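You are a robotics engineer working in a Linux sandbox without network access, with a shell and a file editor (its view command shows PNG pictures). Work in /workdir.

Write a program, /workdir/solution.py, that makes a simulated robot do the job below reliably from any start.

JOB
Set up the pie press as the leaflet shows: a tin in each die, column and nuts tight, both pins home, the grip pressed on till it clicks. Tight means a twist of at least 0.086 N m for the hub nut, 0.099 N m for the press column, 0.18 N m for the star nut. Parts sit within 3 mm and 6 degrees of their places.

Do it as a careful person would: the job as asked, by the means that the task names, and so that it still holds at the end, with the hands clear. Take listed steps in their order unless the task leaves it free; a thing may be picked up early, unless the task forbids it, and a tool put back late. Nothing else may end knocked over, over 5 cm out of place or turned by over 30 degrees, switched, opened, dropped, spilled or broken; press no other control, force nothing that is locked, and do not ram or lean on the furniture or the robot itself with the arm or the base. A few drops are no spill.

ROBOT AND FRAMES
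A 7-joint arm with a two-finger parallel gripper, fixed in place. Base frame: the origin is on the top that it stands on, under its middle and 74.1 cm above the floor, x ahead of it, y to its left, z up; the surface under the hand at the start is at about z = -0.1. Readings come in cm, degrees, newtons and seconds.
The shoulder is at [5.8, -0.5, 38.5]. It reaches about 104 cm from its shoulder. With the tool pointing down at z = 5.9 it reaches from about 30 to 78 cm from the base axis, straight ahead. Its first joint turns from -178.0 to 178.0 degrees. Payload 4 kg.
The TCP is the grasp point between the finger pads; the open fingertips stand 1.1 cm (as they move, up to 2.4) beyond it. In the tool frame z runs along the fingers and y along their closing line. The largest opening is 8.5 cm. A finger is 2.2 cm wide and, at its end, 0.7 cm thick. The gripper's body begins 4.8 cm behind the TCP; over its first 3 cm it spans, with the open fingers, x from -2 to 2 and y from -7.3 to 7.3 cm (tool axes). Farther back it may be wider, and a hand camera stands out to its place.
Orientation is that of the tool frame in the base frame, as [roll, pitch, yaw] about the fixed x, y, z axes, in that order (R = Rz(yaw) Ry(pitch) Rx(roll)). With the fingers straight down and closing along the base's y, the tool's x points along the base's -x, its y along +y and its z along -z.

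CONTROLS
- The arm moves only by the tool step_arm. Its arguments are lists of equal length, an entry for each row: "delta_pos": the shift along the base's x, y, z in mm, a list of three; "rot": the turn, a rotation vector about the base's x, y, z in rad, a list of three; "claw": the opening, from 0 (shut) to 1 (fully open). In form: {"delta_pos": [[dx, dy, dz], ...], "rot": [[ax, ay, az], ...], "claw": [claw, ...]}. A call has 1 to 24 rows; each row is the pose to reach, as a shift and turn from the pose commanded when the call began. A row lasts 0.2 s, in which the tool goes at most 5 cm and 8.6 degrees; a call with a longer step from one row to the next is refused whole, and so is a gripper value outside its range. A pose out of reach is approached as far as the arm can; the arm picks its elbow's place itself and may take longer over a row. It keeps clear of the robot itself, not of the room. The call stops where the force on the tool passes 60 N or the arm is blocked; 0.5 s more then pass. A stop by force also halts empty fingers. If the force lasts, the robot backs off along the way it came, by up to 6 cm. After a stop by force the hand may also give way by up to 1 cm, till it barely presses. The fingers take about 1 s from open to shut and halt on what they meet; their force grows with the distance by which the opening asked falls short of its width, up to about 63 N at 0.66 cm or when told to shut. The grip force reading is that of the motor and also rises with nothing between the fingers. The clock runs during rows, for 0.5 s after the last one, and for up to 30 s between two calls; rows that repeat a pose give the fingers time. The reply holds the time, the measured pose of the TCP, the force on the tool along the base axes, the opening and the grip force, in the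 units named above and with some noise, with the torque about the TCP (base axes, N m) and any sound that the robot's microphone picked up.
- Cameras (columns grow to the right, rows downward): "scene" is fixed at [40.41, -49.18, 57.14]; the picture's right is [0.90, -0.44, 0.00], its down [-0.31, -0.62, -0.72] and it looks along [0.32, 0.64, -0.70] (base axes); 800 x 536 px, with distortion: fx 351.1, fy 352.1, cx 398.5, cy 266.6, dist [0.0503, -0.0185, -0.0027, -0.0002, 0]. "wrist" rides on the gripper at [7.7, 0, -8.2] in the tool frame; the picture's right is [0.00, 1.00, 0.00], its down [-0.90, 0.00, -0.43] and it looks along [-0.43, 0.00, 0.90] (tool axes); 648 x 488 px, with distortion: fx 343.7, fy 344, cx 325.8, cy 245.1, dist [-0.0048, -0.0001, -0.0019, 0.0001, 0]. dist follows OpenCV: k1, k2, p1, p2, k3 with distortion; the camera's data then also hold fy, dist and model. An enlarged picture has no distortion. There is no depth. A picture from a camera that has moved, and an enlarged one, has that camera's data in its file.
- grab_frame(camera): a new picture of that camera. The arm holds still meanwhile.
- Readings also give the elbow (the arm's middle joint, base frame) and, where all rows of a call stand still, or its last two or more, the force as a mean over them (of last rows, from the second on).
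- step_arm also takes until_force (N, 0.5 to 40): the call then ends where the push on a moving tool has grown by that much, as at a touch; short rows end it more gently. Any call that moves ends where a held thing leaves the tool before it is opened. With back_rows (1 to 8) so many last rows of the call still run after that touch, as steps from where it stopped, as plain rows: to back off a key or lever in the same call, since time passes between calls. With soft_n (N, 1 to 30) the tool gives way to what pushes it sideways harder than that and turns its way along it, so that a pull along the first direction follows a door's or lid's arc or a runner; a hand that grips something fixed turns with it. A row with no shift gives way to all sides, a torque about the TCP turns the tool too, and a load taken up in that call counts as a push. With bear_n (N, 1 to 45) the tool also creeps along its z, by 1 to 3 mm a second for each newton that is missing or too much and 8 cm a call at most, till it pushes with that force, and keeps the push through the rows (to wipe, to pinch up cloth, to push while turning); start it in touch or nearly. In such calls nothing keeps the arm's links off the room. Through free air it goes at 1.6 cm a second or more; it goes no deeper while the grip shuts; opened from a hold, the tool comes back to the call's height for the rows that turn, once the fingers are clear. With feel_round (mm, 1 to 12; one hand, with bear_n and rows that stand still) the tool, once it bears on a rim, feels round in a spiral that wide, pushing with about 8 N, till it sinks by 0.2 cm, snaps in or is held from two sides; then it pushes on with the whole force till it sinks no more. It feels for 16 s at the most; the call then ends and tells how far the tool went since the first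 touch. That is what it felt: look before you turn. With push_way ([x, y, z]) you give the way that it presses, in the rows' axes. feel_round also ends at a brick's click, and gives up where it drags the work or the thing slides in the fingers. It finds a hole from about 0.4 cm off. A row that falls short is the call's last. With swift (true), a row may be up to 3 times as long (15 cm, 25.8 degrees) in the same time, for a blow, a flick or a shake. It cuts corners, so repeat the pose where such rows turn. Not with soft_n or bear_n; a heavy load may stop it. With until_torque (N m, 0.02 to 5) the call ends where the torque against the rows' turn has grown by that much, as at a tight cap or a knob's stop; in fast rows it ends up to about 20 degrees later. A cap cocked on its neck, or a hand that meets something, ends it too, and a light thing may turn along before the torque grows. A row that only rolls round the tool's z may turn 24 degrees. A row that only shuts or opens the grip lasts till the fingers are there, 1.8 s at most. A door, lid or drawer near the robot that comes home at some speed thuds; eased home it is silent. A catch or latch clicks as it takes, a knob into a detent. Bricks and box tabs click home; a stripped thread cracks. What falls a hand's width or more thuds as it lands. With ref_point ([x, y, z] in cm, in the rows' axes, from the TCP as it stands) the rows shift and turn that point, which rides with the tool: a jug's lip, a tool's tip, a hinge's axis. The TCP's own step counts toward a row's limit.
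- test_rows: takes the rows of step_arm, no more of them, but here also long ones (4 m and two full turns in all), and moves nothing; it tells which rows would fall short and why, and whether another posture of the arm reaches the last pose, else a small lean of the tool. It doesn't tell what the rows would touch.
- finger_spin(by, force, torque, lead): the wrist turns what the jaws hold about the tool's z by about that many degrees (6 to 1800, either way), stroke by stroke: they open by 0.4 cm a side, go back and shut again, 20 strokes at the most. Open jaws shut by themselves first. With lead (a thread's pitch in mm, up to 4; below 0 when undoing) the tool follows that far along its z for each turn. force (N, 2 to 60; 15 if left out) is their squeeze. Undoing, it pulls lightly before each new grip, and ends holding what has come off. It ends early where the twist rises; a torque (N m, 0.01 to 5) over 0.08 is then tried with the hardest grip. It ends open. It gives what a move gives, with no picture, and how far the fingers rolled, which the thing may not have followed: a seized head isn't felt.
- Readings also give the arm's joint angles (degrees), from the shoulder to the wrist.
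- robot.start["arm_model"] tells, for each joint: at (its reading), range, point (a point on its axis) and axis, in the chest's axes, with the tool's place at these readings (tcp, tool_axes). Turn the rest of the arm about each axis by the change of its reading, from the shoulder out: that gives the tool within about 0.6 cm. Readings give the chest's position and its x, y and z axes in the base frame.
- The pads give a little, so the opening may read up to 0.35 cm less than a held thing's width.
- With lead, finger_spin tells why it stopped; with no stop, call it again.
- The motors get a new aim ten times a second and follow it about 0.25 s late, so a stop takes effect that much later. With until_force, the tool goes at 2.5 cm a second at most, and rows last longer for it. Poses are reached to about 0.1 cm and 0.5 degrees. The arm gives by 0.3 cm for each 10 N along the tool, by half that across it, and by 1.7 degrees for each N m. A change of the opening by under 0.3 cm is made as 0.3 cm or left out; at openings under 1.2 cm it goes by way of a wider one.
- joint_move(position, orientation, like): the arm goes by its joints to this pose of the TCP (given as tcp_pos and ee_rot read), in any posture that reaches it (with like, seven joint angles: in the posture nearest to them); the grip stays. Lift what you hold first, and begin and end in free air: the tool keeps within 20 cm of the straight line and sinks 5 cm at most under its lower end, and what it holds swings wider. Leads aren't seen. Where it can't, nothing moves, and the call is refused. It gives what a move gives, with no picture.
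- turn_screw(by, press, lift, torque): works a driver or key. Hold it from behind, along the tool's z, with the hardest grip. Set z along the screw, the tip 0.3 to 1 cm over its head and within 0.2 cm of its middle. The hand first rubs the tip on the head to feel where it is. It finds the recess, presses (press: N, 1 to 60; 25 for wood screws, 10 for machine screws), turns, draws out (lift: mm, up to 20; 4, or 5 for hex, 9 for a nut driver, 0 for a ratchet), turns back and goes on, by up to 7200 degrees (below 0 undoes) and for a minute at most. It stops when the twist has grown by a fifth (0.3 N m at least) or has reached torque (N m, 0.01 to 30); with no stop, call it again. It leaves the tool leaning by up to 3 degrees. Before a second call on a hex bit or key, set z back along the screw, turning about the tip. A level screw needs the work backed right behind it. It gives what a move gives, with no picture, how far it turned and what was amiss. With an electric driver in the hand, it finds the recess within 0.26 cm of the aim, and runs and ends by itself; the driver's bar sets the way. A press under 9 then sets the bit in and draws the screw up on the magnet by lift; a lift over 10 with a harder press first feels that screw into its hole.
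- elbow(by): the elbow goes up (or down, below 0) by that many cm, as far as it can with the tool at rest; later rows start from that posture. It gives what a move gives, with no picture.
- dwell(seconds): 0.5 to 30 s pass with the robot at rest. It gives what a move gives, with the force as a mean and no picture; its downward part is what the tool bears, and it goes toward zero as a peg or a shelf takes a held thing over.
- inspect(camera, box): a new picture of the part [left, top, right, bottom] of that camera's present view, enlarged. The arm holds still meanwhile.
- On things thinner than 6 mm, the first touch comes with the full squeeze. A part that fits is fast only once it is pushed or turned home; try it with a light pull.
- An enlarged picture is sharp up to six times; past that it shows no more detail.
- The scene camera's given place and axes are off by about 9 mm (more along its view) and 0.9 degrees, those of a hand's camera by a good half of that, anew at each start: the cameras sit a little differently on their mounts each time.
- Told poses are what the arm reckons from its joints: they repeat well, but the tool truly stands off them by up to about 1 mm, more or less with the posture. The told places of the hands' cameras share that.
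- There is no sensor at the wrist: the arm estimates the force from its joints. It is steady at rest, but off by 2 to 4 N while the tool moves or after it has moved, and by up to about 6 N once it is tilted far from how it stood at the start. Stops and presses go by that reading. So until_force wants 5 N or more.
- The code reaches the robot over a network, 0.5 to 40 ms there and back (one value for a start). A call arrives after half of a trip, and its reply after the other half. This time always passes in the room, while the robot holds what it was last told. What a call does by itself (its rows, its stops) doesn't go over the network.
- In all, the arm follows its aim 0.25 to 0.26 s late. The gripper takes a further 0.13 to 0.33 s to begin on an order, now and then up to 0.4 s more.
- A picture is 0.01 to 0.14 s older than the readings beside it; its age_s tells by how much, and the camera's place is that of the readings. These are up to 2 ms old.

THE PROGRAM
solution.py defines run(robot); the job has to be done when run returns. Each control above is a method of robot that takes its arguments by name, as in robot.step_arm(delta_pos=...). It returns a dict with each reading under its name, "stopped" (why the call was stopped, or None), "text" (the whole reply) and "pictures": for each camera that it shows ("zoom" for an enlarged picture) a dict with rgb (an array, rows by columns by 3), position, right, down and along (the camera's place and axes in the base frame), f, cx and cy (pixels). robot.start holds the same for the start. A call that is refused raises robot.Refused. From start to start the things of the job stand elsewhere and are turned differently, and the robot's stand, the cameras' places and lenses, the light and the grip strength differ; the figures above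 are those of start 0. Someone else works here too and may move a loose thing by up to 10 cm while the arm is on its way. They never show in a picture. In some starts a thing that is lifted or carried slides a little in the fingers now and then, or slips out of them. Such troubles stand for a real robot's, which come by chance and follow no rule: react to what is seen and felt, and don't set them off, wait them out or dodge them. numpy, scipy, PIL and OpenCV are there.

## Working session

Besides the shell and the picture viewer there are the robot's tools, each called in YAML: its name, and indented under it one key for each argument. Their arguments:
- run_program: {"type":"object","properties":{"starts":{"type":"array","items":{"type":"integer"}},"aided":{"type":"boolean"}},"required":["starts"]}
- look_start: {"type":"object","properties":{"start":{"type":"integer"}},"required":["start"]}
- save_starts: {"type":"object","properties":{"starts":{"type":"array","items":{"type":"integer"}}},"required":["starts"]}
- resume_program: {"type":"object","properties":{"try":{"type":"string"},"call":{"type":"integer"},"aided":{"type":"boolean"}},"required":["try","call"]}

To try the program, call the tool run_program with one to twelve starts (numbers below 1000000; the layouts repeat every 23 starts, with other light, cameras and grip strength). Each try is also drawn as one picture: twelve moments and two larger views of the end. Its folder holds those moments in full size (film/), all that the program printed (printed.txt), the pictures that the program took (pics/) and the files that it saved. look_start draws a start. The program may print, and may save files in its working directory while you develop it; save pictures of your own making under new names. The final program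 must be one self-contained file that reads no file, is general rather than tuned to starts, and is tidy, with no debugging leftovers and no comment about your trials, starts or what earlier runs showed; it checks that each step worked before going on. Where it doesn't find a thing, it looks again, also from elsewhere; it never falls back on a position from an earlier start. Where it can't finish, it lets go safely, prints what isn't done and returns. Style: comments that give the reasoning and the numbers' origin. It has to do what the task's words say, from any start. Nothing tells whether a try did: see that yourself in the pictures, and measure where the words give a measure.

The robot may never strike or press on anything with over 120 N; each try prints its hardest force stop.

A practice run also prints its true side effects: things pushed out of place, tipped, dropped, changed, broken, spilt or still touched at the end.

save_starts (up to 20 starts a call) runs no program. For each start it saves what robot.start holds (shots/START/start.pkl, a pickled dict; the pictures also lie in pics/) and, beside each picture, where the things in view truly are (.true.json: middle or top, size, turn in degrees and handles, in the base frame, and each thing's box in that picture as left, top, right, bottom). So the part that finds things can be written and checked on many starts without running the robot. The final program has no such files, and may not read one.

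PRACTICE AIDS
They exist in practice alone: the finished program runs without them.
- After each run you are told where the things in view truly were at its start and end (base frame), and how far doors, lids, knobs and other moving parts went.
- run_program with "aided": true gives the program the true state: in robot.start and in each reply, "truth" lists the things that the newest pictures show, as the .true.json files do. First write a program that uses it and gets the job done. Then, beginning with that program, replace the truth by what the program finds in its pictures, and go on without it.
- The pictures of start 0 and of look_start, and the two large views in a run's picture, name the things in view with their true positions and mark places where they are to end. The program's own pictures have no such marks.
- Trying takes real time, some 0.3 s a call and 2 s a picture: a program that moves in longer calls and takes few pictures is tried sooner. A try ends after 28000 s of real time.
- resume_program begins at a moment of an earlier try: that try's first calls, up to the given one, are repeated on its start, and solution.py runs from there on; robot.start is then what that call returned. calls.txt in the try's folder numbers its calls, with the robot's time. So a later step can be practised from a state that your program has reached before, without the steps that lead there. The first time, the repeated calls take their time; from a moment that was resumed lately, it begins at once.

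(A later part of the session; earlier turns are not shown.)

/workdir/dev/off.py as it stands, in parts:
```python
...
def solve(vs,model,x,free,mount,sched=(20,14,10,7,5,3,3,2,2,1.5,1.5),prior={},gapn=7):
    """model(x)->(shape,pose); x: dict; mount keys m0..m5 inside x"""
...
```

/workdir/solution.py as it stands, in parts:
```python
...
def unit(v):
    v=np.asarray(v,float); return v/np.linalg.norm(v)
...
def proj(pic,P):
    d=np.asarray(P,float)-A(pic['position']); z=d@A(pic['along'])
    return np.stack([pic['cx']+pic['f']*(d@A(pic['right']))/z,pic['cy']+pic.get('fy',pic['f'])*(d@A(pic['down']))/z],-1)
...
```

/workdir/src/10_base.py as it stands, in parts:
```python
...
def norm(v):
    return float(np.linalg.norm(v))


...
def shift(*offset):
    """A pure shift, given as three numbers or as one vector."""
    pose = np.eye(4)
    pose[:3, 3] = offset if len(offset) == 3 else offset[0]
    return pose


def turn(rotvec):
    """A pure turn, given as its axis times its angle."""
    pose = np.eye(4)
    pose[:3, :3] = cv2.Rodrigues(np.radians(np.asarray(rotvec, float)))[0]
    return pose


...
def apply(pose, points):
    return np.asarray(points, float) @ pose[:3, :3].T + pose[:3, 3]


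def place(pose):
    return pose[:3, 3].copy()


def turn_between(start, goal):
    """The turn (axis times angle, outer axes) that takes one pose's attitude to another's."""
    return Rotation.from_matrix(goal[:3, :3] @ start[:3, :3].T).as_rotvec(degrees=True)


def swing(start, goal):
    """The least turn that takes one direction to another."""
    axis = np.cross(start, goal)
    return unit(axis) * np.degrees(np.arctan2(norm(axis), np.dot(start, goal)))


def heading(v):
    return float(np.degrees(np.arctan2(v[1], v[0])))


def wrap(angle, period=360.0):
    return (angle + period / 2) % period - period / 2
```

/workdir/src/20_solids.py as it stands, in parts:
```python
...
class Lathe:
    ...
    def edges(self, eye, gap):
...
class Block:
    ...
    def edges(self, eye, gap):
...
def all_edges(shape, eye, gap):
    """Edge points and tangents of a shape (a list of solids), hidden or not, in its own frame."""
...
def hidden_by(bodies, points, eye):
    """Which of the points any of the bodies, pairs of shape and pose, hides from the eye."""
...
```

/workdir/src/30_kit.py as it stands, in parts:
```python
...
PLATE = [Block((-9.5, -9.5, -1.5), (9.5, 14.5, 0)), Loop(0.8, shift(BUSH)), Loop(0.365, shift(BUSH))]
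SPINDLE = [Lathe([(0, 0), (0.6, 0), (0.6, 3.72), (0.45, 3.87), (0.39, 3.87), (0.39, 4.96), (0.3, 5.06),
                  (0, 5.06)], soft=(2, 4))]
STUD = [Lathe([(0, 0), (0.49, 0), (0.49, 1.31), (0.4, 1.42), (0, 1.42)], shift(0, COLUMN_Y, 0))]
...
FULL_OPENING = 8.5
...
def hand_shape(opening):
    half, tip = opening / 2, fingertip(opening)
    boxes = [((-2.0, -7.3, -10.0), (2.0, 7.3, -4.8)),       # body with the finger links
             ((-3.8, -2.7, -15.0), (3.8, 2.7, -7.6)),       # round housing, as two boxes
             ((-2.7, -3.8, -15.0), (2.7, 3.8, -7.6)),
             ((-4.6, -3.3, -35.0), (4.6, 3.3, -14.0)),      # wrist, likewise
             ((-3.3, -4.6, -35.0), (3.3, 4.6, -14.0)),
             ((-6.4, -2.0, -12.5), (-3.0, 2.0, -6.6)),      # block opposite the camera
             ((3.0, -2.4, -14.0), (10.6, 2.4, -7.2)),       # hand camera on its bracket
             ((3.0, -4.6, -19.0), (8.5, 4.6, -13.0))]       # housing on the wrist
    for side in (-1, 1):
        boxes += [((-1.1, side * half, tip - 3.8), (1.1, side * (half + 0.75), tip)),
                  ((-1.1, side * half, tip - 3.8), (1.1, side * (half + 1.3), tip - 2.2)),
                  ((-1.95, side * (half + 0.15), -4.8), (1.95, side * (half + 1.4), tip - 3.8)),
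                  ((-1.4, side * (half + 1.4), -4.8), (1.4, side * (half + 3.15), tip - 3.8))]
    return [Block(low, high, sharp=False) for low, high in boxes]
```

View /workdir/tmp/v.png

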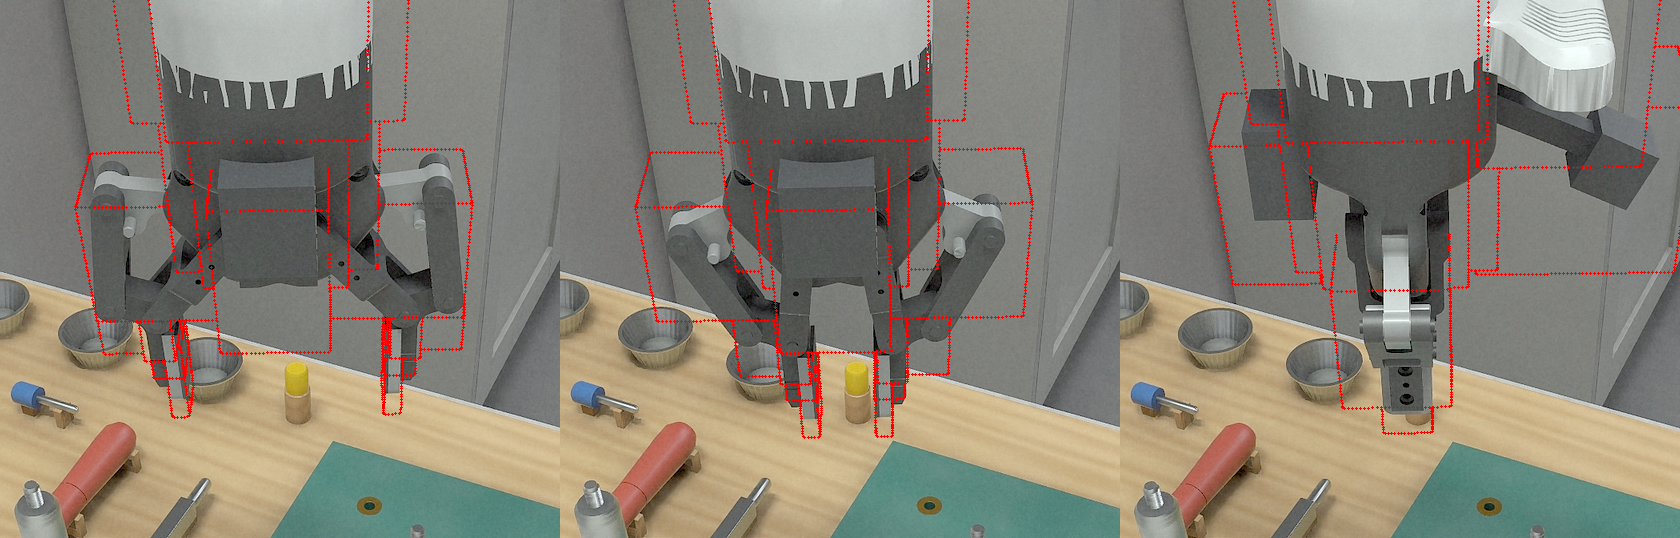

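```bash
cd /workdir; sed -i 's/side \* (half + 1.3), tip - 2.2)/side * (half + 1.3), tip - 1.2)/' src/30_kit.py
cat > src/40_vision.py <<'E'


# ---------------------------------------------------------------------------
# Seeing. A part is found by laying the edges of its model over a picture.
# Edges, unlike colours, survive changes of light and the mirror finish of the
# metal parts.
# ---------------------------------------------------------------------------

DIRECTIONS = 12         # edge directions told apart in a coarse search
MODEL_ERROR = 0.012     # how far a modelled edge may lie from the real one


class View:
    """An enlarged, and hence undistorted, picture with the pose of its camera."""

    def __init__(self, picture, mount, hand):
        self.image = np.asarray(picture["rgb"], np.float32)
        self.f = picture["f"]
        self.centre = vec(picture["cx"], picture["cy"]) - 0.5
        self.size = vec(*self.image.shape[1::-1])
        self.told = camera_pose(picture)
        self.pose = self.told @ mount
        self.hand = hand
        self.smooth = cv2.GaussianBlur(self.image, (0, 0), 1.0)
        # Most pixels lie on no edge, so the median step between neighbours is the grain.
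        self.grain = max(0.5, float(np.median(np.linalg.norm(np.diff(self.smooth[::3], axis=1), axis=2))))
        self.maps = {}

    def pixels(self, in_camera):
        return self.centre + self.f * in_camera[..., :2] / np.maximum(in_camera[..., 2:], 0.1)

    def scale_at(self, point):
        """Pixels per cm at a point."""
        return self.f / max(apply(inv(self.pose), point)[2], 5.0)

    def outline(self, shape, pose, others, spacing, camera=None):
        """The shape's edge points that show in this picture, about `spacing` pixels apart: their
        places in the shape's frame, their normals in the picture and their weights."""
        camera = self.pose if camera is None else camera
        gap = spacing / self.scale_at(place(pose))
        points, tangents = all_edges(shape, apply(inv(pose), place(camera)), gap)
        seen = inv(camera) @ pose
        pixels = self.pixels(apply(seen, points))
        along = self.pixels(apply(seen, points + 0.1 * gap * tangents)) - pixels
        length = np.linalg.norm(along, axis=1) + 1e-9
        keep = np.flatnonzero(((pixels > 4) & (pixels < self.size - 5)).all(1))
        keep = keep[~hidden_by([(shape, pose), self.hand] + others, apply(pose, points[keep]), place(camera))]
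        normals = np.c_[along[keep, 1], -along[keep, 0]] / length[keep, None]
        return points[keep], normals, np.minimum(1.0, 10 * length[keep] / spacing)

    def edges_across(self, pixels, normals, reach):
        """Offsets and strengths (0 to 1) of the picture's edges along each normal."""
        steps = np.arange(-reach - 1.5, reach + 2)
        tangents = np.c_[-normals[:, 1], normals[:, 0]]
        colour = 0
        for aside in (-2.5, 0, 2.5):
            at = np.float32((pixels + aside * tangents)[:, None] + steps[:, None] * normals[:, None])
            colour = colour + cv2.remap(self.smooth, at[..., 0], at[..., 1], cv2.INTER_LINEAR,
                                        borderMode=cv2.BORDER_REPLICATE) / 3
        slope = np.linalg.norm(np.diff(colour, axis=1), axis=2)
        before, here, after = slope[:, :-2], slope[:, 1:-1], slope[:, 2:]
        peak = (here > before) & (here >= after)
        offset = np.arange(-reach, reach + 1) + peak * 0.5 * (before - after) / np.minimum(
            before - 2 * here + after, -1e-6)
        clear = np.maximum(here - 1.4 * self.grain, 0) * peak
        return offset, clear / (clear + 2 * self.grain)

    def direction_maps(self, shrink):
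        """For each direction, how clearly an edge with that normal runs at or next to each pixel
        of the picture made `shrink` times smaller."""
        if shrink not in self.maps:
            small = cv2.resize(self.image, None, fx=1 / shrink, fy=1 / shrink, interpolation=cv2.INTER_AREA)
            small = np.log(cv2.GaussianBlur(small, (0, 0), 0.6 if shrink > 1 else 1.0) + 25)
            gx, gy = (cv2.Scharr(small, cv2.CV_32F, i, 1 - i) / 32 for i in (1, 0))
            cos2, sin2 = (gx * gx - gy * gy).sum(2), (2 * gx * gy).sum(2)
            power = np.hypot(cos2, sin2) + 1e-9
            strength = power / (power + 0.06 ** 2)      # the wood's grain stays below 6 % a pixel
            maps = []
            for angle in np.arange(DIRECTIONS) * 2 * np.pi / DIRECTIONS:
                agree = np.maximum((cos2 * np.cos(angle) + sin2 * np.sin(angle)) / power, 0) ** 3
                near = cv2.dilate(np.float32(strength * agree), np.ones((3, 3), np.uint8))
                maps.append(cv2.GaussianBlur(near, (0, 0), 0.7))
            self.maps[shrink] = np.array(maps)
        return self.maps[shrink]

    def scan(self, shape, pose, others, shifts, step):
        """How well the shape's edges match the picture at each of the shifts, `step` cm apart."""
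        shrink = int(np.clip(round(step * self.scale_at(place(pose)) / 2.2), 1, 12))
        points, normals, weights = self.outline(shape, pose, others, 3.5 * shrink)
        if len(points) < 8:
            return np.zeros(len(shifts))
        maps = self.direction_maps(shrink)
        direction = np.rint(np.arctan2(normals[:, 1], normals[:, 0]) * DIRECTIONS / np.pi).astype(int) % DIRECTIONS
        seen = apply(inv(self.pose) @ pose, points) + (shifts @ self.pose[:3, :3])[:, None]
        col, row = np.moveaxis(np.floor((self.pixels(seen) + 0.5) / shrink).astype(int), -1, 0)
        inside = (col >= 0) & (col < maps.shape[2]) & (row >= 0) & (row < maps.shape[1])
        return (maps[direction, row * inside, col * inside] * inside) @ weights / (weights.sum() + 2)

    def match(self, shape, pose, others):
        """The share of the shape's visible edges that the picture confirms, to about 0.3 mm."""
        points, normals, weights = self.outline(shape, pose, others, 6)
        if len(points) < 12:
            return 0.0
        slack = max(1.1, 0.022 * self.scale_at(place(pose)))
        offset, strength = self.edges_across(self.pixels(apply(inv(self.pose) @ pose, points)), normals,
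                                             int(3 * slack) + 1)
        hit = (np.minimum(1, 1.5 * strength) * np.exp(-0.5 * (offset / slack) ** 2)).max(1)
        return float(hit @ weights / (weights.sum() + 3))


def camera_pose(picture):
    pose = shift(picture["position"])
    axes = np.c_[picture["right"], picture["down"], picture["along"]]
    pose[:3, :3] = Rotation.from_matrix(axes).as_matrix()
    return pose


def fit_edges(terms, start, spread, windows):
    """Adjusts parameters till model edges lie on picture edges.

    A term is (view, shape, bodies that may hide it, function from the parameters to the poses
    of camera and shape). `spread` says how far each parameter is expected to lie from zero; with
    a spread of zero it is left alone. Each round accepts edges within one of the `windows` (cm).
    """
    values, spread = np.array(start, float), np.array(spread, float)
    free = np.flatnonzero(spread)
    for window in windows:
        outlines = []
        for view, shape, others, poses in terms:
            camera, pose = poses(values)
            points, normals, weights = view.outline(shape, pose, others, 7, camera)
            if len(points) > 5:
                outlines.append((view, poses, points, normals, weights, view.scale_at(place(pose))))
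        for _ in range(3):
            normal_matrix, pull = np.diag(spread[free] ** -2.0), -values[free] / spread[free] ** 2
            for view, poses, points, normals, weights, scale in outlines:
                trials = [values] + [values + 1e-4 * np.eye(len(values))[i] for i in free]
                pixels, *moved = [view.pixels(apply(inv(camera) @ pose, points))
                                  for camera, pose in map(poses, trials)]
                slopes = ((np.array(moved) - pixels) * normals).sum(2).T / 1e-4
                width = max(1.2, window * scale)
                offset, strength = view.edges_across(pixels, normals, int(2.5 * width) + 1)
                merit = strength * np.exp(-0.5 * (offset / width) ** 2)
                error = offset[np.arange(len(points)), merit.argmax(1)]
                # Neighbouring points share their errors, so a shape counts as 40 measurements at most.
                weight = (merit.max(1) * weights * 40 / max(weights.sum(), 200)
                          / max(0.4, MODEL_ERROR * scale) ** 2)
                normal_matrix = normal_matrix + slopes.T @ (slopes * weight[:, None])
                pull = pull + slopes.T @ (weight * error)
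            values[free] += np.linalg.solve(normal_matrix, pull)
    return values


def nudged(pose, frame, values):
    """The pose after a shift and a turn (six values) along and about the axes of a frame."""
    return frame @ shift(values[:3]) @ turn(values[3:6]) @ inv(frame) @ pose


def grid(reach, step):
    """Points `step` apart that fill a box with the half sizes `reach`."""
    axes = [np.arange(-int(r / step + 0.5), int(r / step + 0.5) + 1) * step for r in reach]
    return np.stack(np.meshgrid(*axes, indexing="ij"), -1).reshape(-1, len(reach))


def best_apart(scores, points, count, apart):
    """Indices of the best scores whose points lie at least `apart` from each other."""
    scores, chosen = np.array(scores, float), []
    while len(chosen) < count and scores.max() > 0:
        chosen.append(int(scores.argmax()))
        scores[np.linalg.norm(points - points[chosen[-1]], axis=1) < apart] = 0
    return chosen


def locate(view, shape, pose, others, frame, spread, reach, step, turns=((0, 0, 0),), tries=3):
    """Finds a shape near a pose: a coarse search over shifts up to `reach` and over `turns` in the
    frame's axes, then a fine fit from the best places. Returns the pose and its match."""
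    shifts = grid(reach, step)
    starts = np.array([np.r_[s, t] for t in turns for s in shifts])
    scores = np.concatenate([view.scan(shape, nudged(pose, frame, np.r_[0, 0, 0, t]), others,
                                       shifts @ frame[:3, :3].T, step) for t in turns])
    term = (view, shape, others, lambda values: (view.pose, nudged(pose, frame, values)))
    best = pose, 0.0
    for index in best_apart(scores, starts * vec(1, 1, 1, 0.05, 0.05, 0.05), tries, 1.7 * step):
        found = nudged(pose, frame, fit_edges([term], starts[index], spread, (0.6 * step, 0.3 * step, 0.02)))
        quality = view.match(shape, found, others)
        if quality > best[1]:
            best = found, quality
    return best


def plate_candidates(view):
    """Rough poses of the press frame. The picture is laid flat onto the plate's height; the plate
    is the 19 x 24 cm patch that is less orange than the board on each of its sides."""
    cell, height = 0.5, 2.8     # table at about -0.5, board 1.5 and plate 1.8 high
    xs, ys = np.meshgrid(np.arange(10, 115, cell), np.arange(-80, 80, cell))
    seen = apply(inv(view.pose), np.dstack([xs, ys, np.full(xs.shape, height)]))
    at = np.float32(np.where(seen[..., 2:] > 5, view.pixels(seen), -9))
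    flat = cv2.remap(view.smooth, at[..., 0], at[..., 1], cv2.INTER_LINEAR)
    orange = np.clip((2 * flat[..., 0] - flat[..., 1] - flat[..., 2]) / (flat.sum(2) + 60), -0.25, 0.3)
    offsets = grid((18, 18), cell)[:, ::-1]
    side = int(np.sqrt(len(offsets)))
    best = 0.0, None
    for yaw in range(0, 180, 4):
        x, y = (offsets @ turn(yaw * Z)[:2, :2]).T
        masks = [(abs(x) < 9.5) & (abs(y) < 12)]
        masks += [(abs(x - s * 11) < 1.5) & (abs(y) < 12) for s in (-1, 1)]
        masks += [(abs(y - s * 13) < 1.0) & (abs(x) < 9.5) for s in (-1, 1)]
        inner, *around = [cv2.filter2D(orange, -1, np.float32(m / m.sum()).reshape(side, side)) for m in masks]
        contrast = (np.mean(around, 0) + np.min(around, 0)) / 2 - inner
        index = np.unravel_index(contrast.argmax(), contrast.shape)
        if contrast[index] > best[0]:
            best = contrast[index], shift(xs[index], ys[index], height) @ turn(yaw * Z)
    if best[0] < 0.12:
        return []
    return [best[1] @ turn(half * Z) @ shift(-2.5 * Y) for half in (0, 180)]
E
cat > src/50_arm.py <<'E'


# ---------------------------------------------------------------------------
# The arm.
# ---------------------------------------------------------------------------

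DOWN = np.diag([-1.0, 1.0, -1.0, 1.0])      # fingers down, camera on the side of the robot
SHOULDER = vec(6.0, 0.0, 38.5)
UPPER_ARM, FOREARM, HAND_LENGTH = 42.1, 31.4, 31.0      # from the joint places in the arm's model


class Trouble(Exception):
    """A step did not go as planned."""


class Dropped(Trouble):
    """The held part has left the fingers."""


def tool_pose(point, yaw, lean=0.0):
    """Fingers down with the camera looking toward the heading `yaw`, then leant toward it."""
    return shift(point) @ turn(yaw * Z) @ turn(-lean * Y) @ DOWN


def bearing(point):
    return heading(point[:2] - SHOULDER[:2])


def lean_and_yaw(pose):
    """Splits a tool attitude into a lean from the vertical and a yaw. Joint 7 is at its middle
    with the yaw 90 degrees to the right of the arm's bearing; the yaw is counted from there
    without a jump, so that going evenly from one yaw to another stays within its range."""
    lean = swing(-Z, pose[:3, 2])
    middle = bearing(place(pose)) - 90
    return lean, middle + wrap(heading((turn(-lean) @ pose @ DOWN)[:3, 0]) - middle)


def reach_margin(pose):
    """How comfortably the arm reaches a tool pose with its elbow up, roughly in cm to spare."""
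    to_wrist = place(pose) - HAND_LENGTH * pose[:3, 2] - SHOULDER
    span = norm(to_wrist)
    # The elbow bends by 2 to 145 degrees, which puts the wrist 24.3 to 73.5 cm from the shoulder.
    margin = min(span - 24.6, 73.4 - span, norm(to_wrist[:2]) - 16)
    if margin < 0:
        return margin
    dip = np.degrees(np.arccos((span ** 2 + FOREARM ** 2 - UPPER_ARM ** 2) / (2 * span * FOREARM)))
    forearm = turn(dip * unit(np.cross(Z, to_wrist)))[:3, :3] @ to_wrist
    bend = norm(swing(forearm, pose[:3, 2]))                    # joint 6 ends at 117 degrees
    twist = abs(lean_and_yaw(pose)[1] - bearing(place(pose)) + 90)      # joint 7 ends at 175
    return min(margin, (110 - bend) / 4, (140 - twist) / 8)


class Arm:
    """Moves the tool to absolute poses and keeps the latest readings."""

    def __init__(self, robot):
        self.robot = robot
        self.holding = False
        self.read(robot.start)
        self.aim = self.pose
        self.claw = min(1.0, self.width / FULL_OPENING)

    def read(self, reply):
        self.reply = reply
        self.pose = shift(reply["tcp_pos"])
        self.pose[:3, :3] = Rotation.from_euler("xyz", reply["ee_rot"], degrees=True).as_matrix()
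        self.force, self.width = vec(*reply["force"]), reply["width"]

    def call(self, control, **arguments):
        """Runs a control that leaves the tool at a pose of its own choosing."""
        self.read(getattr(self.robot, control)(**arguments))
        self.aim = self.pose
        return self.reply

    def follow(self, poses, **options):
        """Goes through the poses, a row each. Returns why it stopped, or None."""
        for first in range(0, len(poses), 24):
            rows = poses[first:first + 24]
            self.read(self.robot.step_arm(
                delta_pos=[(10 * (place(row) - place(self.aim))).tolist() for row in rows],
                rot=[np.radians(turn_between(self.aim, row)).tolist() for row in rows],
                claw=[self.claw] * len(rows), **options))
            # After a stop, or short of a pose out of reach, the robot goes on from where it stands.
            astray = norm(place(self.pose) - place(rows[-1])) > 0.3 or norm(turn_between(self.pose, rows[-1])) > 1
            self.aim = self.pose if self.reply["stopped"] or astray else rows[-1]
            if self.reply["stopped"]:
                return self.reply["stopped"]
        return None

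    def move(self, *goals, pace=4.0, **options):
        """Goes through the goals in straight lines, `pace` cm a row."""
        poses, start = [], self.aim
        for goal in goals:
            poses += between(start, goal, pace, min(7.0, 2 * pace))
            start = goal
        return self.follow(poses, **options)

    def slide(self, offset, **options):
        return self.move(shift(offset) @ self.aim, **options)

    def open_to(self, opening):
        self.claw = float(np.clip(opening / FULL_OPENING, 0, 1))
        return self.follow([self.aim])

    def settle(self, goal, point=(0, 0, 0), within=0.015):
        """Friction in the joints leaves the tool up to 1 mm and 0.5 degrees off its aim. This
        shifts the aim till a point that rides with the tool is where the goal wants it."""
        for _ in range(4):
            error = apply(goal, point) - apply(self.pose, point)
            if norm(error) < within:
                break
            self.slide(0.9 * error)


def between(start, goal, pace, turn_pace):
    """Evenly spaced poses from one pose (left out) to another."""
    (lean0, yaw0), (lean1, yaw1) = lean_and_yaw(start), lean_and_yaw(goal)
    way = place(goal) - place(start)
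    count = int(max(norm(way) / pace, (norm(lean1 - lean0) + abs(yaw1 - yaw0)) / turn_pace)) + 1
    return [shift(place(start) + s * way) @ turn(lean0 + s * (lean1 - lean0))
            @ turn((yaw0 + s * (yaw1 - yaw0)) * Z) @ DOWN for s in np.arange(1, count + 1) / count]


class Eye:
    """The hand camera. `mount` is how it truly sits against its told pose."""

    def __init__(self, robot, arm):
        self.robot, self.arm = robot, arm
        self.lens = robot.start["pictures"]["wrist"]
        self.on_tool = inv(arm.pose) @ camera_pose(self.lens)
        self.mount = np.eye(4)

    def picture(self, camera, box=None):
        rows, columns = self.robot.start["pictures"][camera]["rgb"].shape[:2]
        box = np.clip([0, 0, columns, rows] if box is None else box, 0, [columns, rows] * 2)
        picture = self.robot.inspect(camera=camera, box=[float(edge) for edge in box])["pictures"]["zoom"]
        return View(picture, self.mount if camera == "wrist" else np.eye(4),
                    (hand_shape(self.arm.width), self.arm.pose))

    def look_at(self, points, margin):
        """An enlarged picture that holds the points with `margin` cm around them."""
        seen = apply(inv(self.arm.pose @ self.on_tool @ self.mount), points)
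        scale = self.lens["f"] / np.maximum(seen[:, 2:], 3.0)
        pixels = vec(self.lens["cx"], self.lens["cy"]) + seen[:, :2] * scale
        size = vec(*self.lens["rgb"].shape[1::-1])
        low = np.clip((pixels - margin * scale).min(0), 0, size)
        high = np.clip((pixels + margin * scale).max(0), 0, size)
        half = size / 2 * max(1 / 6, *((high - low) / size))       # sharp up to six times
        middle = np.clip((low + high) / 2, half, size - half)
        return self.picture("wrist", np.r_[middle - half, middle + half])

    def viewpoint(self, target, distance, yaw, lean):
        """The tool pose that has the target a little above the picture's middle, clear of the fingers."""
        attitude = tool_pose((0, 0, 0), yaw, lean)
        return shift(target - apply(attitude @ self.on_tool, distance * unit((0, -0.2, 1)))) @ attitude
E
cat > dev/e3.py <<'E'

import pickle,time
np.set_printoptions(precision=3,suppress=True,linewidth=160)
BASE = PLATE + SPINDLE + STUD
def find_plate(view, guesses, reach, step):
    best=None,0
    for guess in guesses:
        found=locate(view,BASE,guess,[],guess,(2,2,1,0.6,0.6,4),(reach,reach,1.0),step,[(0,0,a) for a in(-2,0,2)])
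        if found[1]>best[1]: best=found
    return best
def run(robot):
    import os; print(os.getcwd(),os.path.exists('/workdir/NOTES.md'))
    arm=Arm(robot); eye=Eye(robot,arm); print(eye.on_tool)
    arm.slide(Z*max(0,37-arm.aim[2,3]))
    arm.move(tool_pose((50,0,37),0))
    t=time.time()
    v=eye.picture('scene'); g=plate_candidates(v); print('scene',[(place(a),heading(a[:3,0])) for a in g],time.time()-t)
    v=eye.picture('wrist'); g=plate_candidates(v); print('wrist',[(place(a),heading(a[:3,0])) for a in g],v.f,v.grain)
    press,q=find_plate(v,g,1.6,0.4); print(place(press),heading(press[:3,0]),q,time.time()-t)
    press=shift(place(press))@turn(Z*heading(press[:3,0]))
    mid=apply(press,(0,2.5,0)); b=bearing(mid); corners=apply(press,[(x,y,0) for x in(-9.5,9.5) for y in(-9.5,14.5)])
    views=[];found=[]
    for dist,yaw,lean in((36,10,32),(33,0,-12),(33,-80,0),(33,-170,-20),(33,-180,-48)):
        goal=eye.viewpoint(mid,dist,b+yaw,lean); arm.move(goal); arm.follow([arm.aim])
        v=eye.look_at(corners,2); p,q=find_plate(v,[press],1.5,.3)
        print(place(goal),round(reach_margin(goal),1),place(arm.pose)-place(goal),arm.reply['joint angles'],place(p),round(heading(p[:3,0]),2),round(q,2))
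        views.append(v); found.append(p)
    def poses(i):
        return lambda x:(shift(x[10+3*i:13+3*i])@views[i].told@shift(x[:3])@turn(x[3:6]),shift(x[6:9])@press@turn(x[9]*Z))
    spread=np.r_[[.6]*3,[.6]*3,[3]*3,3,[.035]*3*len(views)]
    from scipy.optimize import least_squares
    def res(x):
        out=[x/spread]
        for i,v in enumerate(views):
            c,p=poses(i)(x); out.append((v.pixels(apply(inv(c)@p@inv(press),corners))-v.pixels(apply(inv(v.pose)@found[i]@inv(press),corners))).ravel())
        return np.concatenate(out)
    x=least_squares(res,spread*0).x; print(x[:10])
    x=fit_edges([(v,BASE,[],poses(i)) for i,v in enumerate(views)],x,spread,(.15,.08,.04,.04)); print(x[:10],x[10:])
    press=poses(0)(x)[1]; print('press',place(press),heading(press[:3,0]),time.time()-t)
    LAY=vec((-17,4),(-32.5,5.5),(13.5,-12.5),(-39,-12.5),(39,-13),(-30,-12.5),(30,-13),(-21,-12.5),(21,-13),(-16,-4.5),(39,-4.5),(23.5,11.5),(39,4))
    P=apply(inv(press),[t['centre'] for t in robot.start['truth']])
    print('ERR',(P[:13,:2]-LAY).mean(0),P[:,2].mean()-1.86,np.degrees(np.polyfit(LAY[:,0],P[:13,1]-LAY[:,1],1)[0]))
E
cat src/[1-5]*.py dev/e3.py > solution.py
```

```text
(no output)
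```

run_program:
  starts: [0,1,5]
  aided: true

```text
start 0: the program crashed; ended at 2 s after 4 calls; force stops 0; side effects: none; picture: runs/010_start0/film.png
truly, at the start (base frame, cm): thrust washer middle [70.9, -26.1, 2.3], turned 130.0 degrees; turntable middle [79.7, -38.9, 3.9], turned 130.0 degrees; index pin middle [63.8, 7.9, 3.7], turned 130.0 degrees; pie die middle [97.7, -32.2, 2.7], turned 130.0 degrees; pie tin middle [47.7, 27.7, 2.5], turned 130.0 degrees; pie die middle [91.9, -25.4, 2.7], turned 130.0 degrees; pie tin middle [53.5, 20.8, 2.5], turned 130.0 degrees; pie die middle [86.1, -18.5, 2.7], turned 130.0 degrees; pie tin middle [59.4, 13.9, 2.5], turned 130.0 degrees; pie die middle [76.7, -19.8, 2.7], turned 130.0 degrees; pie tin middle [41.2, 22.2, 2.5], turned 130.0 degrees; column sleeve middle [39.0, 0.0, 4.5], turned 130.0 degrees; press punch middle [34.8, 16.7, 6.2], turned 130.0 degrees; press head middle [36.9, 8.0, 4.6], turned 130.0 degrees; press lever middle [52.2, 0.6, 2.9], turned 130.0 degrees; pivot pin middle [48.3, 15.4, 3.0], turned 20.0 degrees
truly, at the end (base frame, cm): thrust washer middle [70.9, -26.1, 2.3], turned 130.0 degrees; turntable middle [79.7, -38.9, 3.9], turned 130.0 degrees; index pin middle [63.8, 7.9, 3.7], turned 130.0 degrees; pie die middle [97.7, -32.2, 2.7], turned 130.0 degrees; pie tin middle [47.7, 27.7, 2.5], turned 130.0 degrees; pie die middle [91.9, -25.4, 2.7], turned 130.0 degrees; pie tin middle [53.5, 20.8, 2.5], turned 130.0 degrees; pie die middle [86.1, -18.5, 2.7], turned 130.0 degrees; pie tin middle [59.4, 13.9, 2.5], turned 130.0 degrees; pie die middle [76.7, -19.8, 2.7], turned 130.0 degrees; pie tin middle [41.2, 22.2, 2.5], turned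 130.0 degrees; column sleeve middle [39.0, 0.0, 4.5], turned 130.0 degrees; press punch middle [34.8, 16.7, 6.2], turned 130.0 degrees; press head middle [36.9, 8.0, 4.6], turned 130.0 degrees; press lever middle [52.2, 0.6, 2.9], turned 130.0 degrees; pivot pin middle [48.3, 15.4, 3.0], turned 20.0 degrees
/workdir/runs/010_start0 True
[[ 0.    -0.903 -0.429  7.836]
 [ 1.     0.     0.    -0.09 ]
 [ 0.    -0.429  0.903 -8.064]
 [ 0.     0.     0.     1.   ]]
scene [(array([63.858, -9.827,  2.8  ]), 132.0), (array([ 60.142, -13.173,   2.8  ]), -48.00000000000001)] 1.1799626350402832
wrist [(array([ 63.358, -10.827,   2.8  ]), 132.0), (array([ 59.642, -14.173,   2.8  ]), -48.00000000000001)] 340.4 1.7962511777877808
Traceback (most recent call last):
  File "solution.py", line 680, in run
    press,q=find_plate(v,g,1.6,0.4); print(place(press),heading(press[:3,0]),q,time.time()-t)
                                           ~~~~~^^^^^^^
  File "solution.py", line 55, in place
    return pose[:3, 3].copy()
           ~~~~^^^^^^^
TypeError: 'NoneType' object is not subscriptable

start 1: the program crashed; ended at 6 s after 4 calls; force stops 0; side effects: none; picture: runs/010_start1/film.png
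truly, at the start (base frame, cm): thrust washer middle [73.1, -12.1, 1.6], turned 142.0 degrees; turntable middle [84.4, -22.8, 3.2], turned 142.0 degrees; index pin middle [59.2, 19.7, 3.0], turned 142.0 degrees; pie die middle [100.6, -12.6, 2.0], turned 142.0 degrees; pie tin middle [39.5, 35.9, 1.8], turned 142.0 degrees; pie die middle [93.5, -7.1, 2.0], turned 142.0 degrees; pie tin middle [46.6, 30.3, 1.8], turned 142.0 degrees; pie die middle [86.4, -1.5, 2.0], turned 142.0 degrees; pie tin middle [53.6, 24.8, 1.8], turned 142.0 degrees; pie die middle [77.5, -4.7, 2.0], turned 142.0 degrees; pie tin middle [34.2, 29.2, 1.8], turned 142.0 degrees; column sleeve middle [36.6, 7.0, 3.7], turned 142.0 degrees; press punch middle [29.0, 22.5, 5.5], turned 142.0 degrees; press head middle [32.8, 14.4, 3.9], turned 142.0 degrees; press lever middle [49.3, 10.3, 2.2], turned 142.0 degrees; pivot pin middle [42.5, 24.0, 2.3], turned 32.0 degrees
truly, at the end (base frame, cm): thrust washer middle [73.1, -12.1, 1.6], turned 142.0 degrees; turntable middle [84.4, -22.8, 3.2], turned 142.0 degrees; index pin middle [59.2, 19.7, 3.0], turned 142.0 degrees; pie die middle [100.6, -12.6, 2.0], turned 142.0 degrees; pie tin middle [39.5, 35.9, 1.8], turned 142.0 degrees; pie die middle [93.5, -7.1, 2.0], turned 142.0 degrees; pie tin middle [46.6, 30.3, 1.8], turned 142.0 degrees; pie die middle [86.4, -1.5, 2.0], turned 142.0 degrees; pie tin middle [53.6, 24.8, 1.8], turned 142.0 degrees; pie die middle [77.5, -4.7, 2.0], turned 142.0 degrees; pie tin middle [34.2, 29.2, 1.8], turned 142.0 degrees; column sleeve middle [36.6, 7.0, 3.7], turned 142.0 degrees; press punch middle [29.0, 22.5, 5.5], turned 142.0 degrees; press head middle [32.8, 14.4, 3.9], turned 142.0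 degrees; press lever middle [49.3, 10.3, 2.2], turned 142.0 degrees; pivot pin middle [42.5, 24.0, 2.3], turned 32.0 degrees
/workdir/runs/010_start1 True
[[-0.    -0.902 -0.431  7.86 ]
 [ 1.    -0.    -0.    -0.08 ]
 [ 0.    -0.431  0.902 -8.1  ]
 [ 0.     0.     0.     1.   ]]
scene [(array([62.107,  1.915,  2.8  ]), 140.0), (array([58.893, -1.915,  2.8  ]), -40.00000000000002)] 1.241753101348877
wrist [(array([62.107,  1.915,  2.8  ]), 140.0), (array([58.893, -1.915,  2.8  ]), -40.00000000000002)] 340.4 1.6061965227127075
Traceback (most recent call last):
  File "solution.py", line 680, in run
    press,q=find_plate(v,g,1.6,0.4); print(place(press),heading(press[:3,0]),q,time.time()-t)
                                           ~~~~~^^^^^^^
  File "solution.py", line 55, in place
    return pose[:3, 3].copy()
           ~~~~^^^^^^^
TypeError: 'NoneType' object is not subscriptable

start 5: the program crashed; ended at 2 s after 4 calls; force stops 0; side effects: none; picture: runs/010_start5/film.png
truly, at the start (base frame, cm): thrust washer middle [74.2, -10.5, 1.7], turned 140.0 degrees; turntable middle [85.1, -21.6, 3.3], turned 140.0 degrees; index pin middle [61.3, 21.7, 3.1], turned 140.0 degrees; pie die middle [101.6, -11.9, 2.1], turned 140.0 degrees; pie tin middle [42.0, 38.4, 1.9], turned 140.0 degrees; pie die middle [94.7, -6.1, 2.1], turned 140.0 degrees; pie tin middle [49.0, 32.7, 1.9], turned 140.0 degrees; pie die middle [87.8, -0.4, 2.1], turned 140.0 degrees; pie tin middle [55.9, 26.9, 1.9], turned 140.0 degrees; pie die middle [78.8, -3.3, 2.1], turned 140.0 degrees; pie tin middle [36.6, 31.9, 1.9], turned 140.0 degrees; column sleeve middle [38.3, 9.7, 3.8], turned 140.0 degrees; press punch middle [31.2, 25.4, 5.6], turned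 140.0 degrees; press head middle [34.8, 17.2, 4.0], turned 140.0 degrees; press lever middle [51.1, 12.6, 2.3], turned 140.0 degrees; pivot pin middle [44.7, 26.5, 2.4], turned 30.0 degrees
truly, at the end (base frame, cm): thrust washer middle [74.2, -10.5, 1.7], turned 140.0 degrees; turntable middle [85.1, -21.6, 3.3], turned 140.0 degrees; index pin middle [61.3, 21.7, 3.1], turned 140.0 degrees; pie die middle [101.6, -11.9, 2.1], turned 140.0 degrees; pie tin middle [42.0, 38.4, 1.9], turned 140.0 degrees; pie die middle [94.7, -6.1, 2.1], turned 140.0 degrees; pie tin middle [49.0, 32.7, 1.9], turned 140.0 degrees; pie die middle [87.8, -0.4, 2.1], turned 140.0 degrees; pie tin middle [55.9, 26.9, 1.9], turned 140.0 degrees; pie die middle [78.8, -3.3, 2.1], turned 140.0 degrees; pie tin middle [36.6, 31.9, 1.9], turned 140.0 degrees; column sleeve middle [38.3, 9.7, 3.8], turned 140.0 degrees; press punch middle [31.2, 25.4, 5.6], turned 140.0 degrees; press head middle [34.8, 17.2, 4.0], turned 140.0 degrees; press lever middle [51.1, 12.6, 2.3], turned 140.0 degrees; pivot pin middle [44.7, 26.5, 2.4], turned 30.0 degrees
/workdir/runs/010_start5 True
[[ 0.002 -0.903 -0.43   7.846]
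 [ 1.     0.002  0.    -0.094]
 [ 0.001 -0.43   0.903 -8.094]
 [ 0.     0.     0.     1.   ]]
scene [(array([62.107,  3.415,  2.8  ]), 140.0), (array([58.893, -0.415,  2.8  ]), -40.00000000000002)] 1.126161813735962
wrist [(array([62.607,  3.415,  2.8  ]), 140.0), (array([59.393, -0.415,  2.8  ]), -40.00000000000002)] 340.4 1.3586376905441284
Traceback (most recent call last):
  File "solution.py", line 680, in run
    press,q=find_plate(v,g,1.6,0.4); print(place(press),heading(press[:3,0]),q,time.time()-t)
                                           ~~~~~^^^^^^^
  File "solution.py", line 55, in place
    return pose[:3, 3].copy()
           ~~~~^^^^^^^
TypeError: 'NoneType' object is not subscriptable
```

```bash
cd /workdir; sed -i 's/return (enter < leave) \& (leave > 0) \& (enter < 1)/return (enter < leave) \& (leave > 0) \& (leave < 1)/' src/20_solids.py
sed -i "s/^import pickle,time/import pickle,time,sys; sys.stdout=open('log.txt','w',buffering=1)/" dev/e3.py; sed -i "s/sys.stdout=open('log.txt','w',buffering=1)/import functools; print=functools.partial(print,file=open('log.txt','w',buffering=1))/" dev/e3.py
cat src/[1-5]*.py dev/e3.py > solution.py
```

```text
(no output)
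```

run_program:
  starts: [0,1,5]
  aided: true

```text
start 0: the program ran to its end; ended at 21 s after 19 calls; force stops 0; side effects: none; picture: runs/011_start0/film.png
truly, at the start (base frame, cm): thrust washer middle [70.9, -26.1, 2.3], turned 130.0 degrees; turntable middle [79.7, -38.9, 3.9], turned 130.0 degrees; index pin middle [63.8, 7.9, 3.7], turned 130.0 degrees; pie die middle [97.7, -32.2, 2.7], turned 130.0 degrees; pie tin middle [47.7, 27.7, 2.5], turned 130.0 degrees; pie die middle [91.9, -25.4, 2.7], turned 130.0 degrees; pie tin middle [53.5, 20.8, 2.5], turned 130.0 degrees; pie die middle [86.1, -18.5, 2.7], turned 130.0 degrees; pie tin middle [59.4, 13.9, 2.5], turned 130.0 degrees; pie die middle [76.7, -19.8, 2.7], turned 130.0 degrees; pie tin middle [41.2, 22.2, 2.5], turned 130.0 degrees; column sleeve middle [39.0, 0.0, 4.5], turned 130.0 degrees; press punch middle [34.8, 16.7, 6.2], turned 130.0 degrees; press head middle [36.9, 8.0, 4.6], turned 130.0 degrees; press lever middle [52.2, 0.6, 2.9], turned 130.0 degrees; pivot pin middle [48.3, 15.4, 3.0], turned 20.0 degrees
truly, at the end (base frame, cm): thrust washer middle [70.9, -26.1, 2.3], turned 130.0 degrees; turntable middle [79.7, -38.9, 3.9], turned 130.0 degrees; index pin middle [63.8, 7.9, 3.7], turned 130.0 degrees; pie die middle [97.7, -32.2, 2.7], turned 130.0 degrees; pie die middle [91.9, -25.4, 2.7], turned 130.0 degrees; pie tin middle [53.5, 20.8, 2.5], turned 130.0 degrees; pie die middle [86.1, -18.5, 2.7], turned 130.0 degrees; pie tin middle [59.4, 13.9, 2.5], turned 130.0 degrees; pie die middle [76.7, -19.8, 2.7], turned 130.0 degrees; pie tin middle [41.2, 22.2, 2.5], turned 130.0 degrees; column sleeve middle [39.0, 0.0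, 4.5], turned 130.0 degrees; press punch middle [34.8, 16.7, 6.2], turned 130.0 degrees; press head middle [36.9, 8.0, 4.6], turned 130.0 degrees; press lever middle [52.2, 0.6, 2.9], turned 130.0 degrees; pivot pin middle [48.3, 15.4, 3.0], turned 20.0 degrees; hub nut middle [65.2, -30.9, 2.3], turned 130.0 degrees

start 1: the program ran to its end; ended at 25 s after 19 calls; force stops 0; side effects: none; picture: runs/011_start1/film.png
truly, at the start (base frame, cm): thrust washer middle [73.1, -12.1, 1.6], turned 142.0 degrees; turntable middle [84.4, -22.8, 3.2], turned 142.0 degrees; index pin middle [59.2, 19.7, 3.0], turned 142.0 degrees; pie die middle [100.6, -12.6, 2.0], turned 142.0 degrees; pie tin middle [39.5, 35.9, 1.8], turned 142.0 degrees; pie die middle [93.5, -7.1, 2.0], turned 142.0 degrees; pie tin middle [46.6, 30.3, 1.8], turned 142.0 degrees; pie die middle [86.4, -1.5, 2.0], turned 142.0 degrees; pie tin middle [53.6, 24.8, 1.8], turned 142.0 degrees; pie die middle [77.5, -4.7, 2.0], turned 142.0 degrees; pie tin middle [34.2, 29.2, 1.8], turned 142.0 degrees; column sleeve middle [36.6, 7.0, 3.7], turned 142.0 degrees; press punch middle [29.0, 22.5, 5.5], turned 142.0 degrees; press head middle [32.8, 14.4, 3.9], turned 142.0 degrees; press lever middle [49.3, 10.3, 2.2], turned 142.0 degrees; pivot pin middle [42.5, 24.0, 2.3], turned 32.0 degrees
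truly, at the end (base frame, cm): thrust washer middle [73.1, -12.1, 1.6], turned 142.0 degrees; turntable middle [84.4, -22.8, 3.2], turned 142.0 degrees; index pin middle [59.2, 19.7, 3.0], turned 142.0 degrees; pie die middle [100.6, -12.6, 2.0], turned 142.0 degrees; pie tin middle [39.5, 35.9, 1.8], turned 142.0 degrees; pie die middle [93.5, -7.1, 2.0], turned 142.0 degrees; pie tin middle [46.6, 30.3, 1.8], turned 142.0 degrees; pie die middle [86.4, -1.5, 2.0], turned 142.0 degrees; pie tin middle [53.6, 24.8, 1.8], turned 142.0 degrees; pie die middle [77.5, -4.7, 2.0], turned 142.0 degrees; pie tin middle [34.2, 29.2, 1.8], turned 142.0 degrees; column sleeve middle [36.6, 7.0, 3.7], turned 142.0 degrees; press punch middle [29.0, 22.5, 5.5], turned 142.0 degrees; press head middle [32.8, 14.4, 3.9], turned 142.0 degrees; press lever middle [49.3, 10.3, 2.2], turned 142.0 degrees; pivot pin middle [42.5, 24.0, 2.3], turned 32.0 degrees

start 5: the program ran to its end; ended at 22 s after 19 calls; force stops 0; side effects: none; picture: runs/011_start5/film.png
truly, at the start (base frame, cm): thrust washer middle [74.2, -10.5, 1.7], turned 140.0 degrees; turntable middle [85.1, -21.6, 3.3], turned 140.0 degrees; index pin middle [61.3, 21.7, 3.1], turned 140.0 degrees; pie die middle [101.6, -11.9, 2.1], turned 140.0 degrees; pie tin middle [42.0, 38.4, 1.9], turned 140.0 degrees; pie die middle [94.7, -6.1, 2.1], turned 140.0 degrees; pie tin middle [49.0, 32.7, 1.9], turned 140.0 degrees; pie die middle [87.8, -0.4, 2.1], turned 140.0 degrees; pie tin middle [55.9, 26.9, 1.9], turned 140.0 degrees; pie die middle [78.8, -3.3, 2.1], turned 140.0 degrees; pie tin middle [36.6, 31.9, 1.9], turned 140.0 degrees; column sleeve middle [38.3, 9.7, 3.8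], turned 140.0 degrees; press punch middle [31.2, 25.4, 5.6], turned 140.0 degrees; press head middle [34.8, 17.2, 4.0], turned 140.0 degrees; press lever middle [51.1, 12.6, 2.3], turned 140.0 degrees; pivot pin middle [44.7, 26.5, 2.4], turned 30.0 degrees
truly, at the end (base frame, cm): thrust washer middle [74.2, -10.5, 1.7], turned 140.0 degrees; turntable middle [85.1, -21.6, 3.3], turned 140.0 degrees; index pin middle [61.3, 21.7, 3.1], turned 140.0 degrees; pie die middle [101.6, -11.9, 2.1], turned 140.0 degrees; pie tin middle [42.0, 38.4, 1.9], turned 140.0 degrees; pie die middle [94.7, -6.1, 2.1], turned 140.0 degrees; pie tin middle [49.0, 32.7, 1.9], turned 140.0 degrees; pie die middle [87.8, -0.4, 2.1], turned 140.0 degrees; pie tin middle [55.9, 26.9, 1.9], turned 140.0 degrees; pie die middle [78.8, -3.3, 2.1], turned 140.0 degrees; pie tin middle [36.6, 31.9, 1.9], turned 140.0 degrees; column sleeve middle [38.3, 9.7, 3.8], turned 140.0 degrees; press punch middle [31.2, 25.4, 5.6], turned 140.0 degrees; press head middle [34.8, 17.2, 4.0], turned 140.0 degrees; press lever middle [51.1, 12.6, 2.3], turned 140.0 degrees; pivot pin middle [44.7, 26.5, 2.4], turned 30.0 degrees
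```

```bash
cd /workdir; for d in runs/011*; do tail -n +8 $d/log.txt; done
```

```text
[ 63.405 -10.792   2.829] 130.31381125975184 0.8726054633931919 2.478928565979004
[ 46.493 -11.638  25.101] 4.6 [-0.033  0.008 -0.001] [-74.1, 33.3, -68.3, 134.0, 95.0, 22.3, 107.4] [ 63.387 -10.775   3.105] 130.27 0.87
[ 66.177 -13.364  26.29 ] 2.9 [-0.027 -0.026 -0.04 ] [-24.1, 68.1, -56.6, 32.3, 47.6, 104.1, 164.6] [ 63.163 -10.858   2.789] 130.32 0.9
[ 61.598 -12.205  26.77 ] 10.7 [-0.008 -0.005  0.   ] [-34.3, 49.8, -46.4, 70.1, 34.8, 73.9, 76.7] [ 62.637 -10.955   2.818] 130.34 0.89
[ 53.511 -12.135  25.397] 7.7 [-0.041 -0.035  0.003] [-37.3, 26.3, -26.8, 111.6, 17.5, 25.7, -2.2] [ 62.614 -10.287   2.689] 130.36 0.89
[44.253 -8.645 19.004] -8.4 [ 3.147 -1.135  2.176] [-21.8, 26.1, -7.9, 144.8, -0.7, -29.0, 7.5] [ 62.834 -10.245   2.56 ] 130.31 0.89
[ 0.209 -0.134 -0.445  0.196  0.062 -0.013 -0.521  0.264  0.301  0.037]
[ 0.22  -0.127 -0.434  0.213  0.048 -0.009 -0.513  0.262  0.295  0.027] [ 0.004 -0.023  0.009  0.018  0.013 -0.043 -0.004  0.017 -0.01   0.009  0.02  -0.002 -0.028 -0.026  0.047]
press [ 62.892 -10.53    3.124] 130.34086051765905 14.976139307022095
ERR [-0.048 -0.08 ] -1.7400593345990087 -0.15012298063861731
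[62.241  2.042  2.315] 141.58460539291036 0.8533261486900106 2.5899150371551514
[45.861 -2.463 24.51 ] 2.6 [-0.011 -0.017  0.07 ] [-37.3, 17.4, -29.6, 138.9, 28.4, -4.9, 172.2] [62.117  2.071  2.347] 141.75 0.88
[65.401  0.179 25.732] 4.7 [0.019 0.021 0.028] [-10.7, 60.3, -35.5, 43.4, 27.9, 94.5, 167.1] [62.148  2.067  2.345] 141.68 0.9
[60.729  0.353 26.201] 11.6 [ 0.041 -0.033 -0.011] [-10.9, 41.3, -20.3, 76.2, 14.4, 65.2, 89.3] [62.707  1.703  2.312] 141.75 0.9
[52.898 -1.392 24.848] 7.7 [0.032 0.012 0.072] [-7.7, 22.1, -3.3, 116.3, -9.5, 22.6, 23.1] [62.361  1.068  2.346] 141.66 0.89
[43.109 -0.032 18.489] -10.5 [ 4.011 -0.578  2.621] [-22.7, 26.5, -24.9, 144.9, -16.5, -26.8, 25.0] [62.388  1.095  2.315] 141.7 0.88
[-0.474  0.17  -0.052  0.139  0.008 -0.28  -0.028 -0.464  0.098  0.362]
[-0.488  0.153 -0.056  0.114  0.047 -0.369 -0.034 -0.463  0.099  0.454] [ 0.025 -0.001 -0.022 -0.001  0.002 -0.008 -0.005  0.003  0.005  0.02   0.017 -0.008 -0.039 -0.021  0.034]
press [62.207  1.579  2.413] 142.0385903881868 14.954549074172974
ERR [0.026 0.013] -1.7359708480160416 -0.1085104191112485
[63.022  3.349  1.522] 140.52086771764468 0.8056268973672011 2.366340160369873
[46.697 -1.47  23.76 ] 3.0 [-0.037  0.08  -0.   ] [-54.3, 28.5, -57.1, 137.5, 113.0, 15.0, 89.1] [63.662  3.376  1.528] 140.26 0.83
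[66.187  1.638 24.951] 4.5 [ 0.013  0.022 -0.041] [-11.6, 64.9, -49.3, 40.7, 40.0, 97.9, 163.5] [63.023  3.353  1.787] 140.3 0.89
[61.485  1.65  25.429] 11.6 [ 0.075 -0.02  -0.019] [-17.1, 46.1, -36.6, 74.8, 27.6, 68.0, 80.2] [63.501  3.945  1.664] 140.31 0.89
[53.637 -0.262 24.061] 7.7 [ 0.003  0.022 -0.001] [-16.6, 24.9, -16.9, 115.4, 6.1, 21.1, 8.9] [64.4    3.699  1.95 ] 140.3 0.87
[43.819  0.87  17.68 ] -9.8 [ 3.941 -0.46   2.56 ] [-13.0, 27.4, -14.1, 144.7, -5.8, -28.1, 14.2] [64.577  3.679  2.167] 140.32 0.86
[ 0.069  0.497 -0.605 -0.559  0.047 -0.013  0.662  0.124  0.995 -0.195]
[ 0.074  0.477 -0.604 -0.594  0.039 -0.012  0.662  0.125  0.993 -0.193] [ 0.007 -0.006 -0.009  0.003  0.008 -0.004 -0.006  0.003  0.017  0.007  0.024 -0.009 -0.012 -0.029  0.004]
press [63.683  3.473  2.515] 140.32754651851354 14.751489400863647
ERR [-0.009 -0.003] -1.737994781714483 -0.16891337272951779
```

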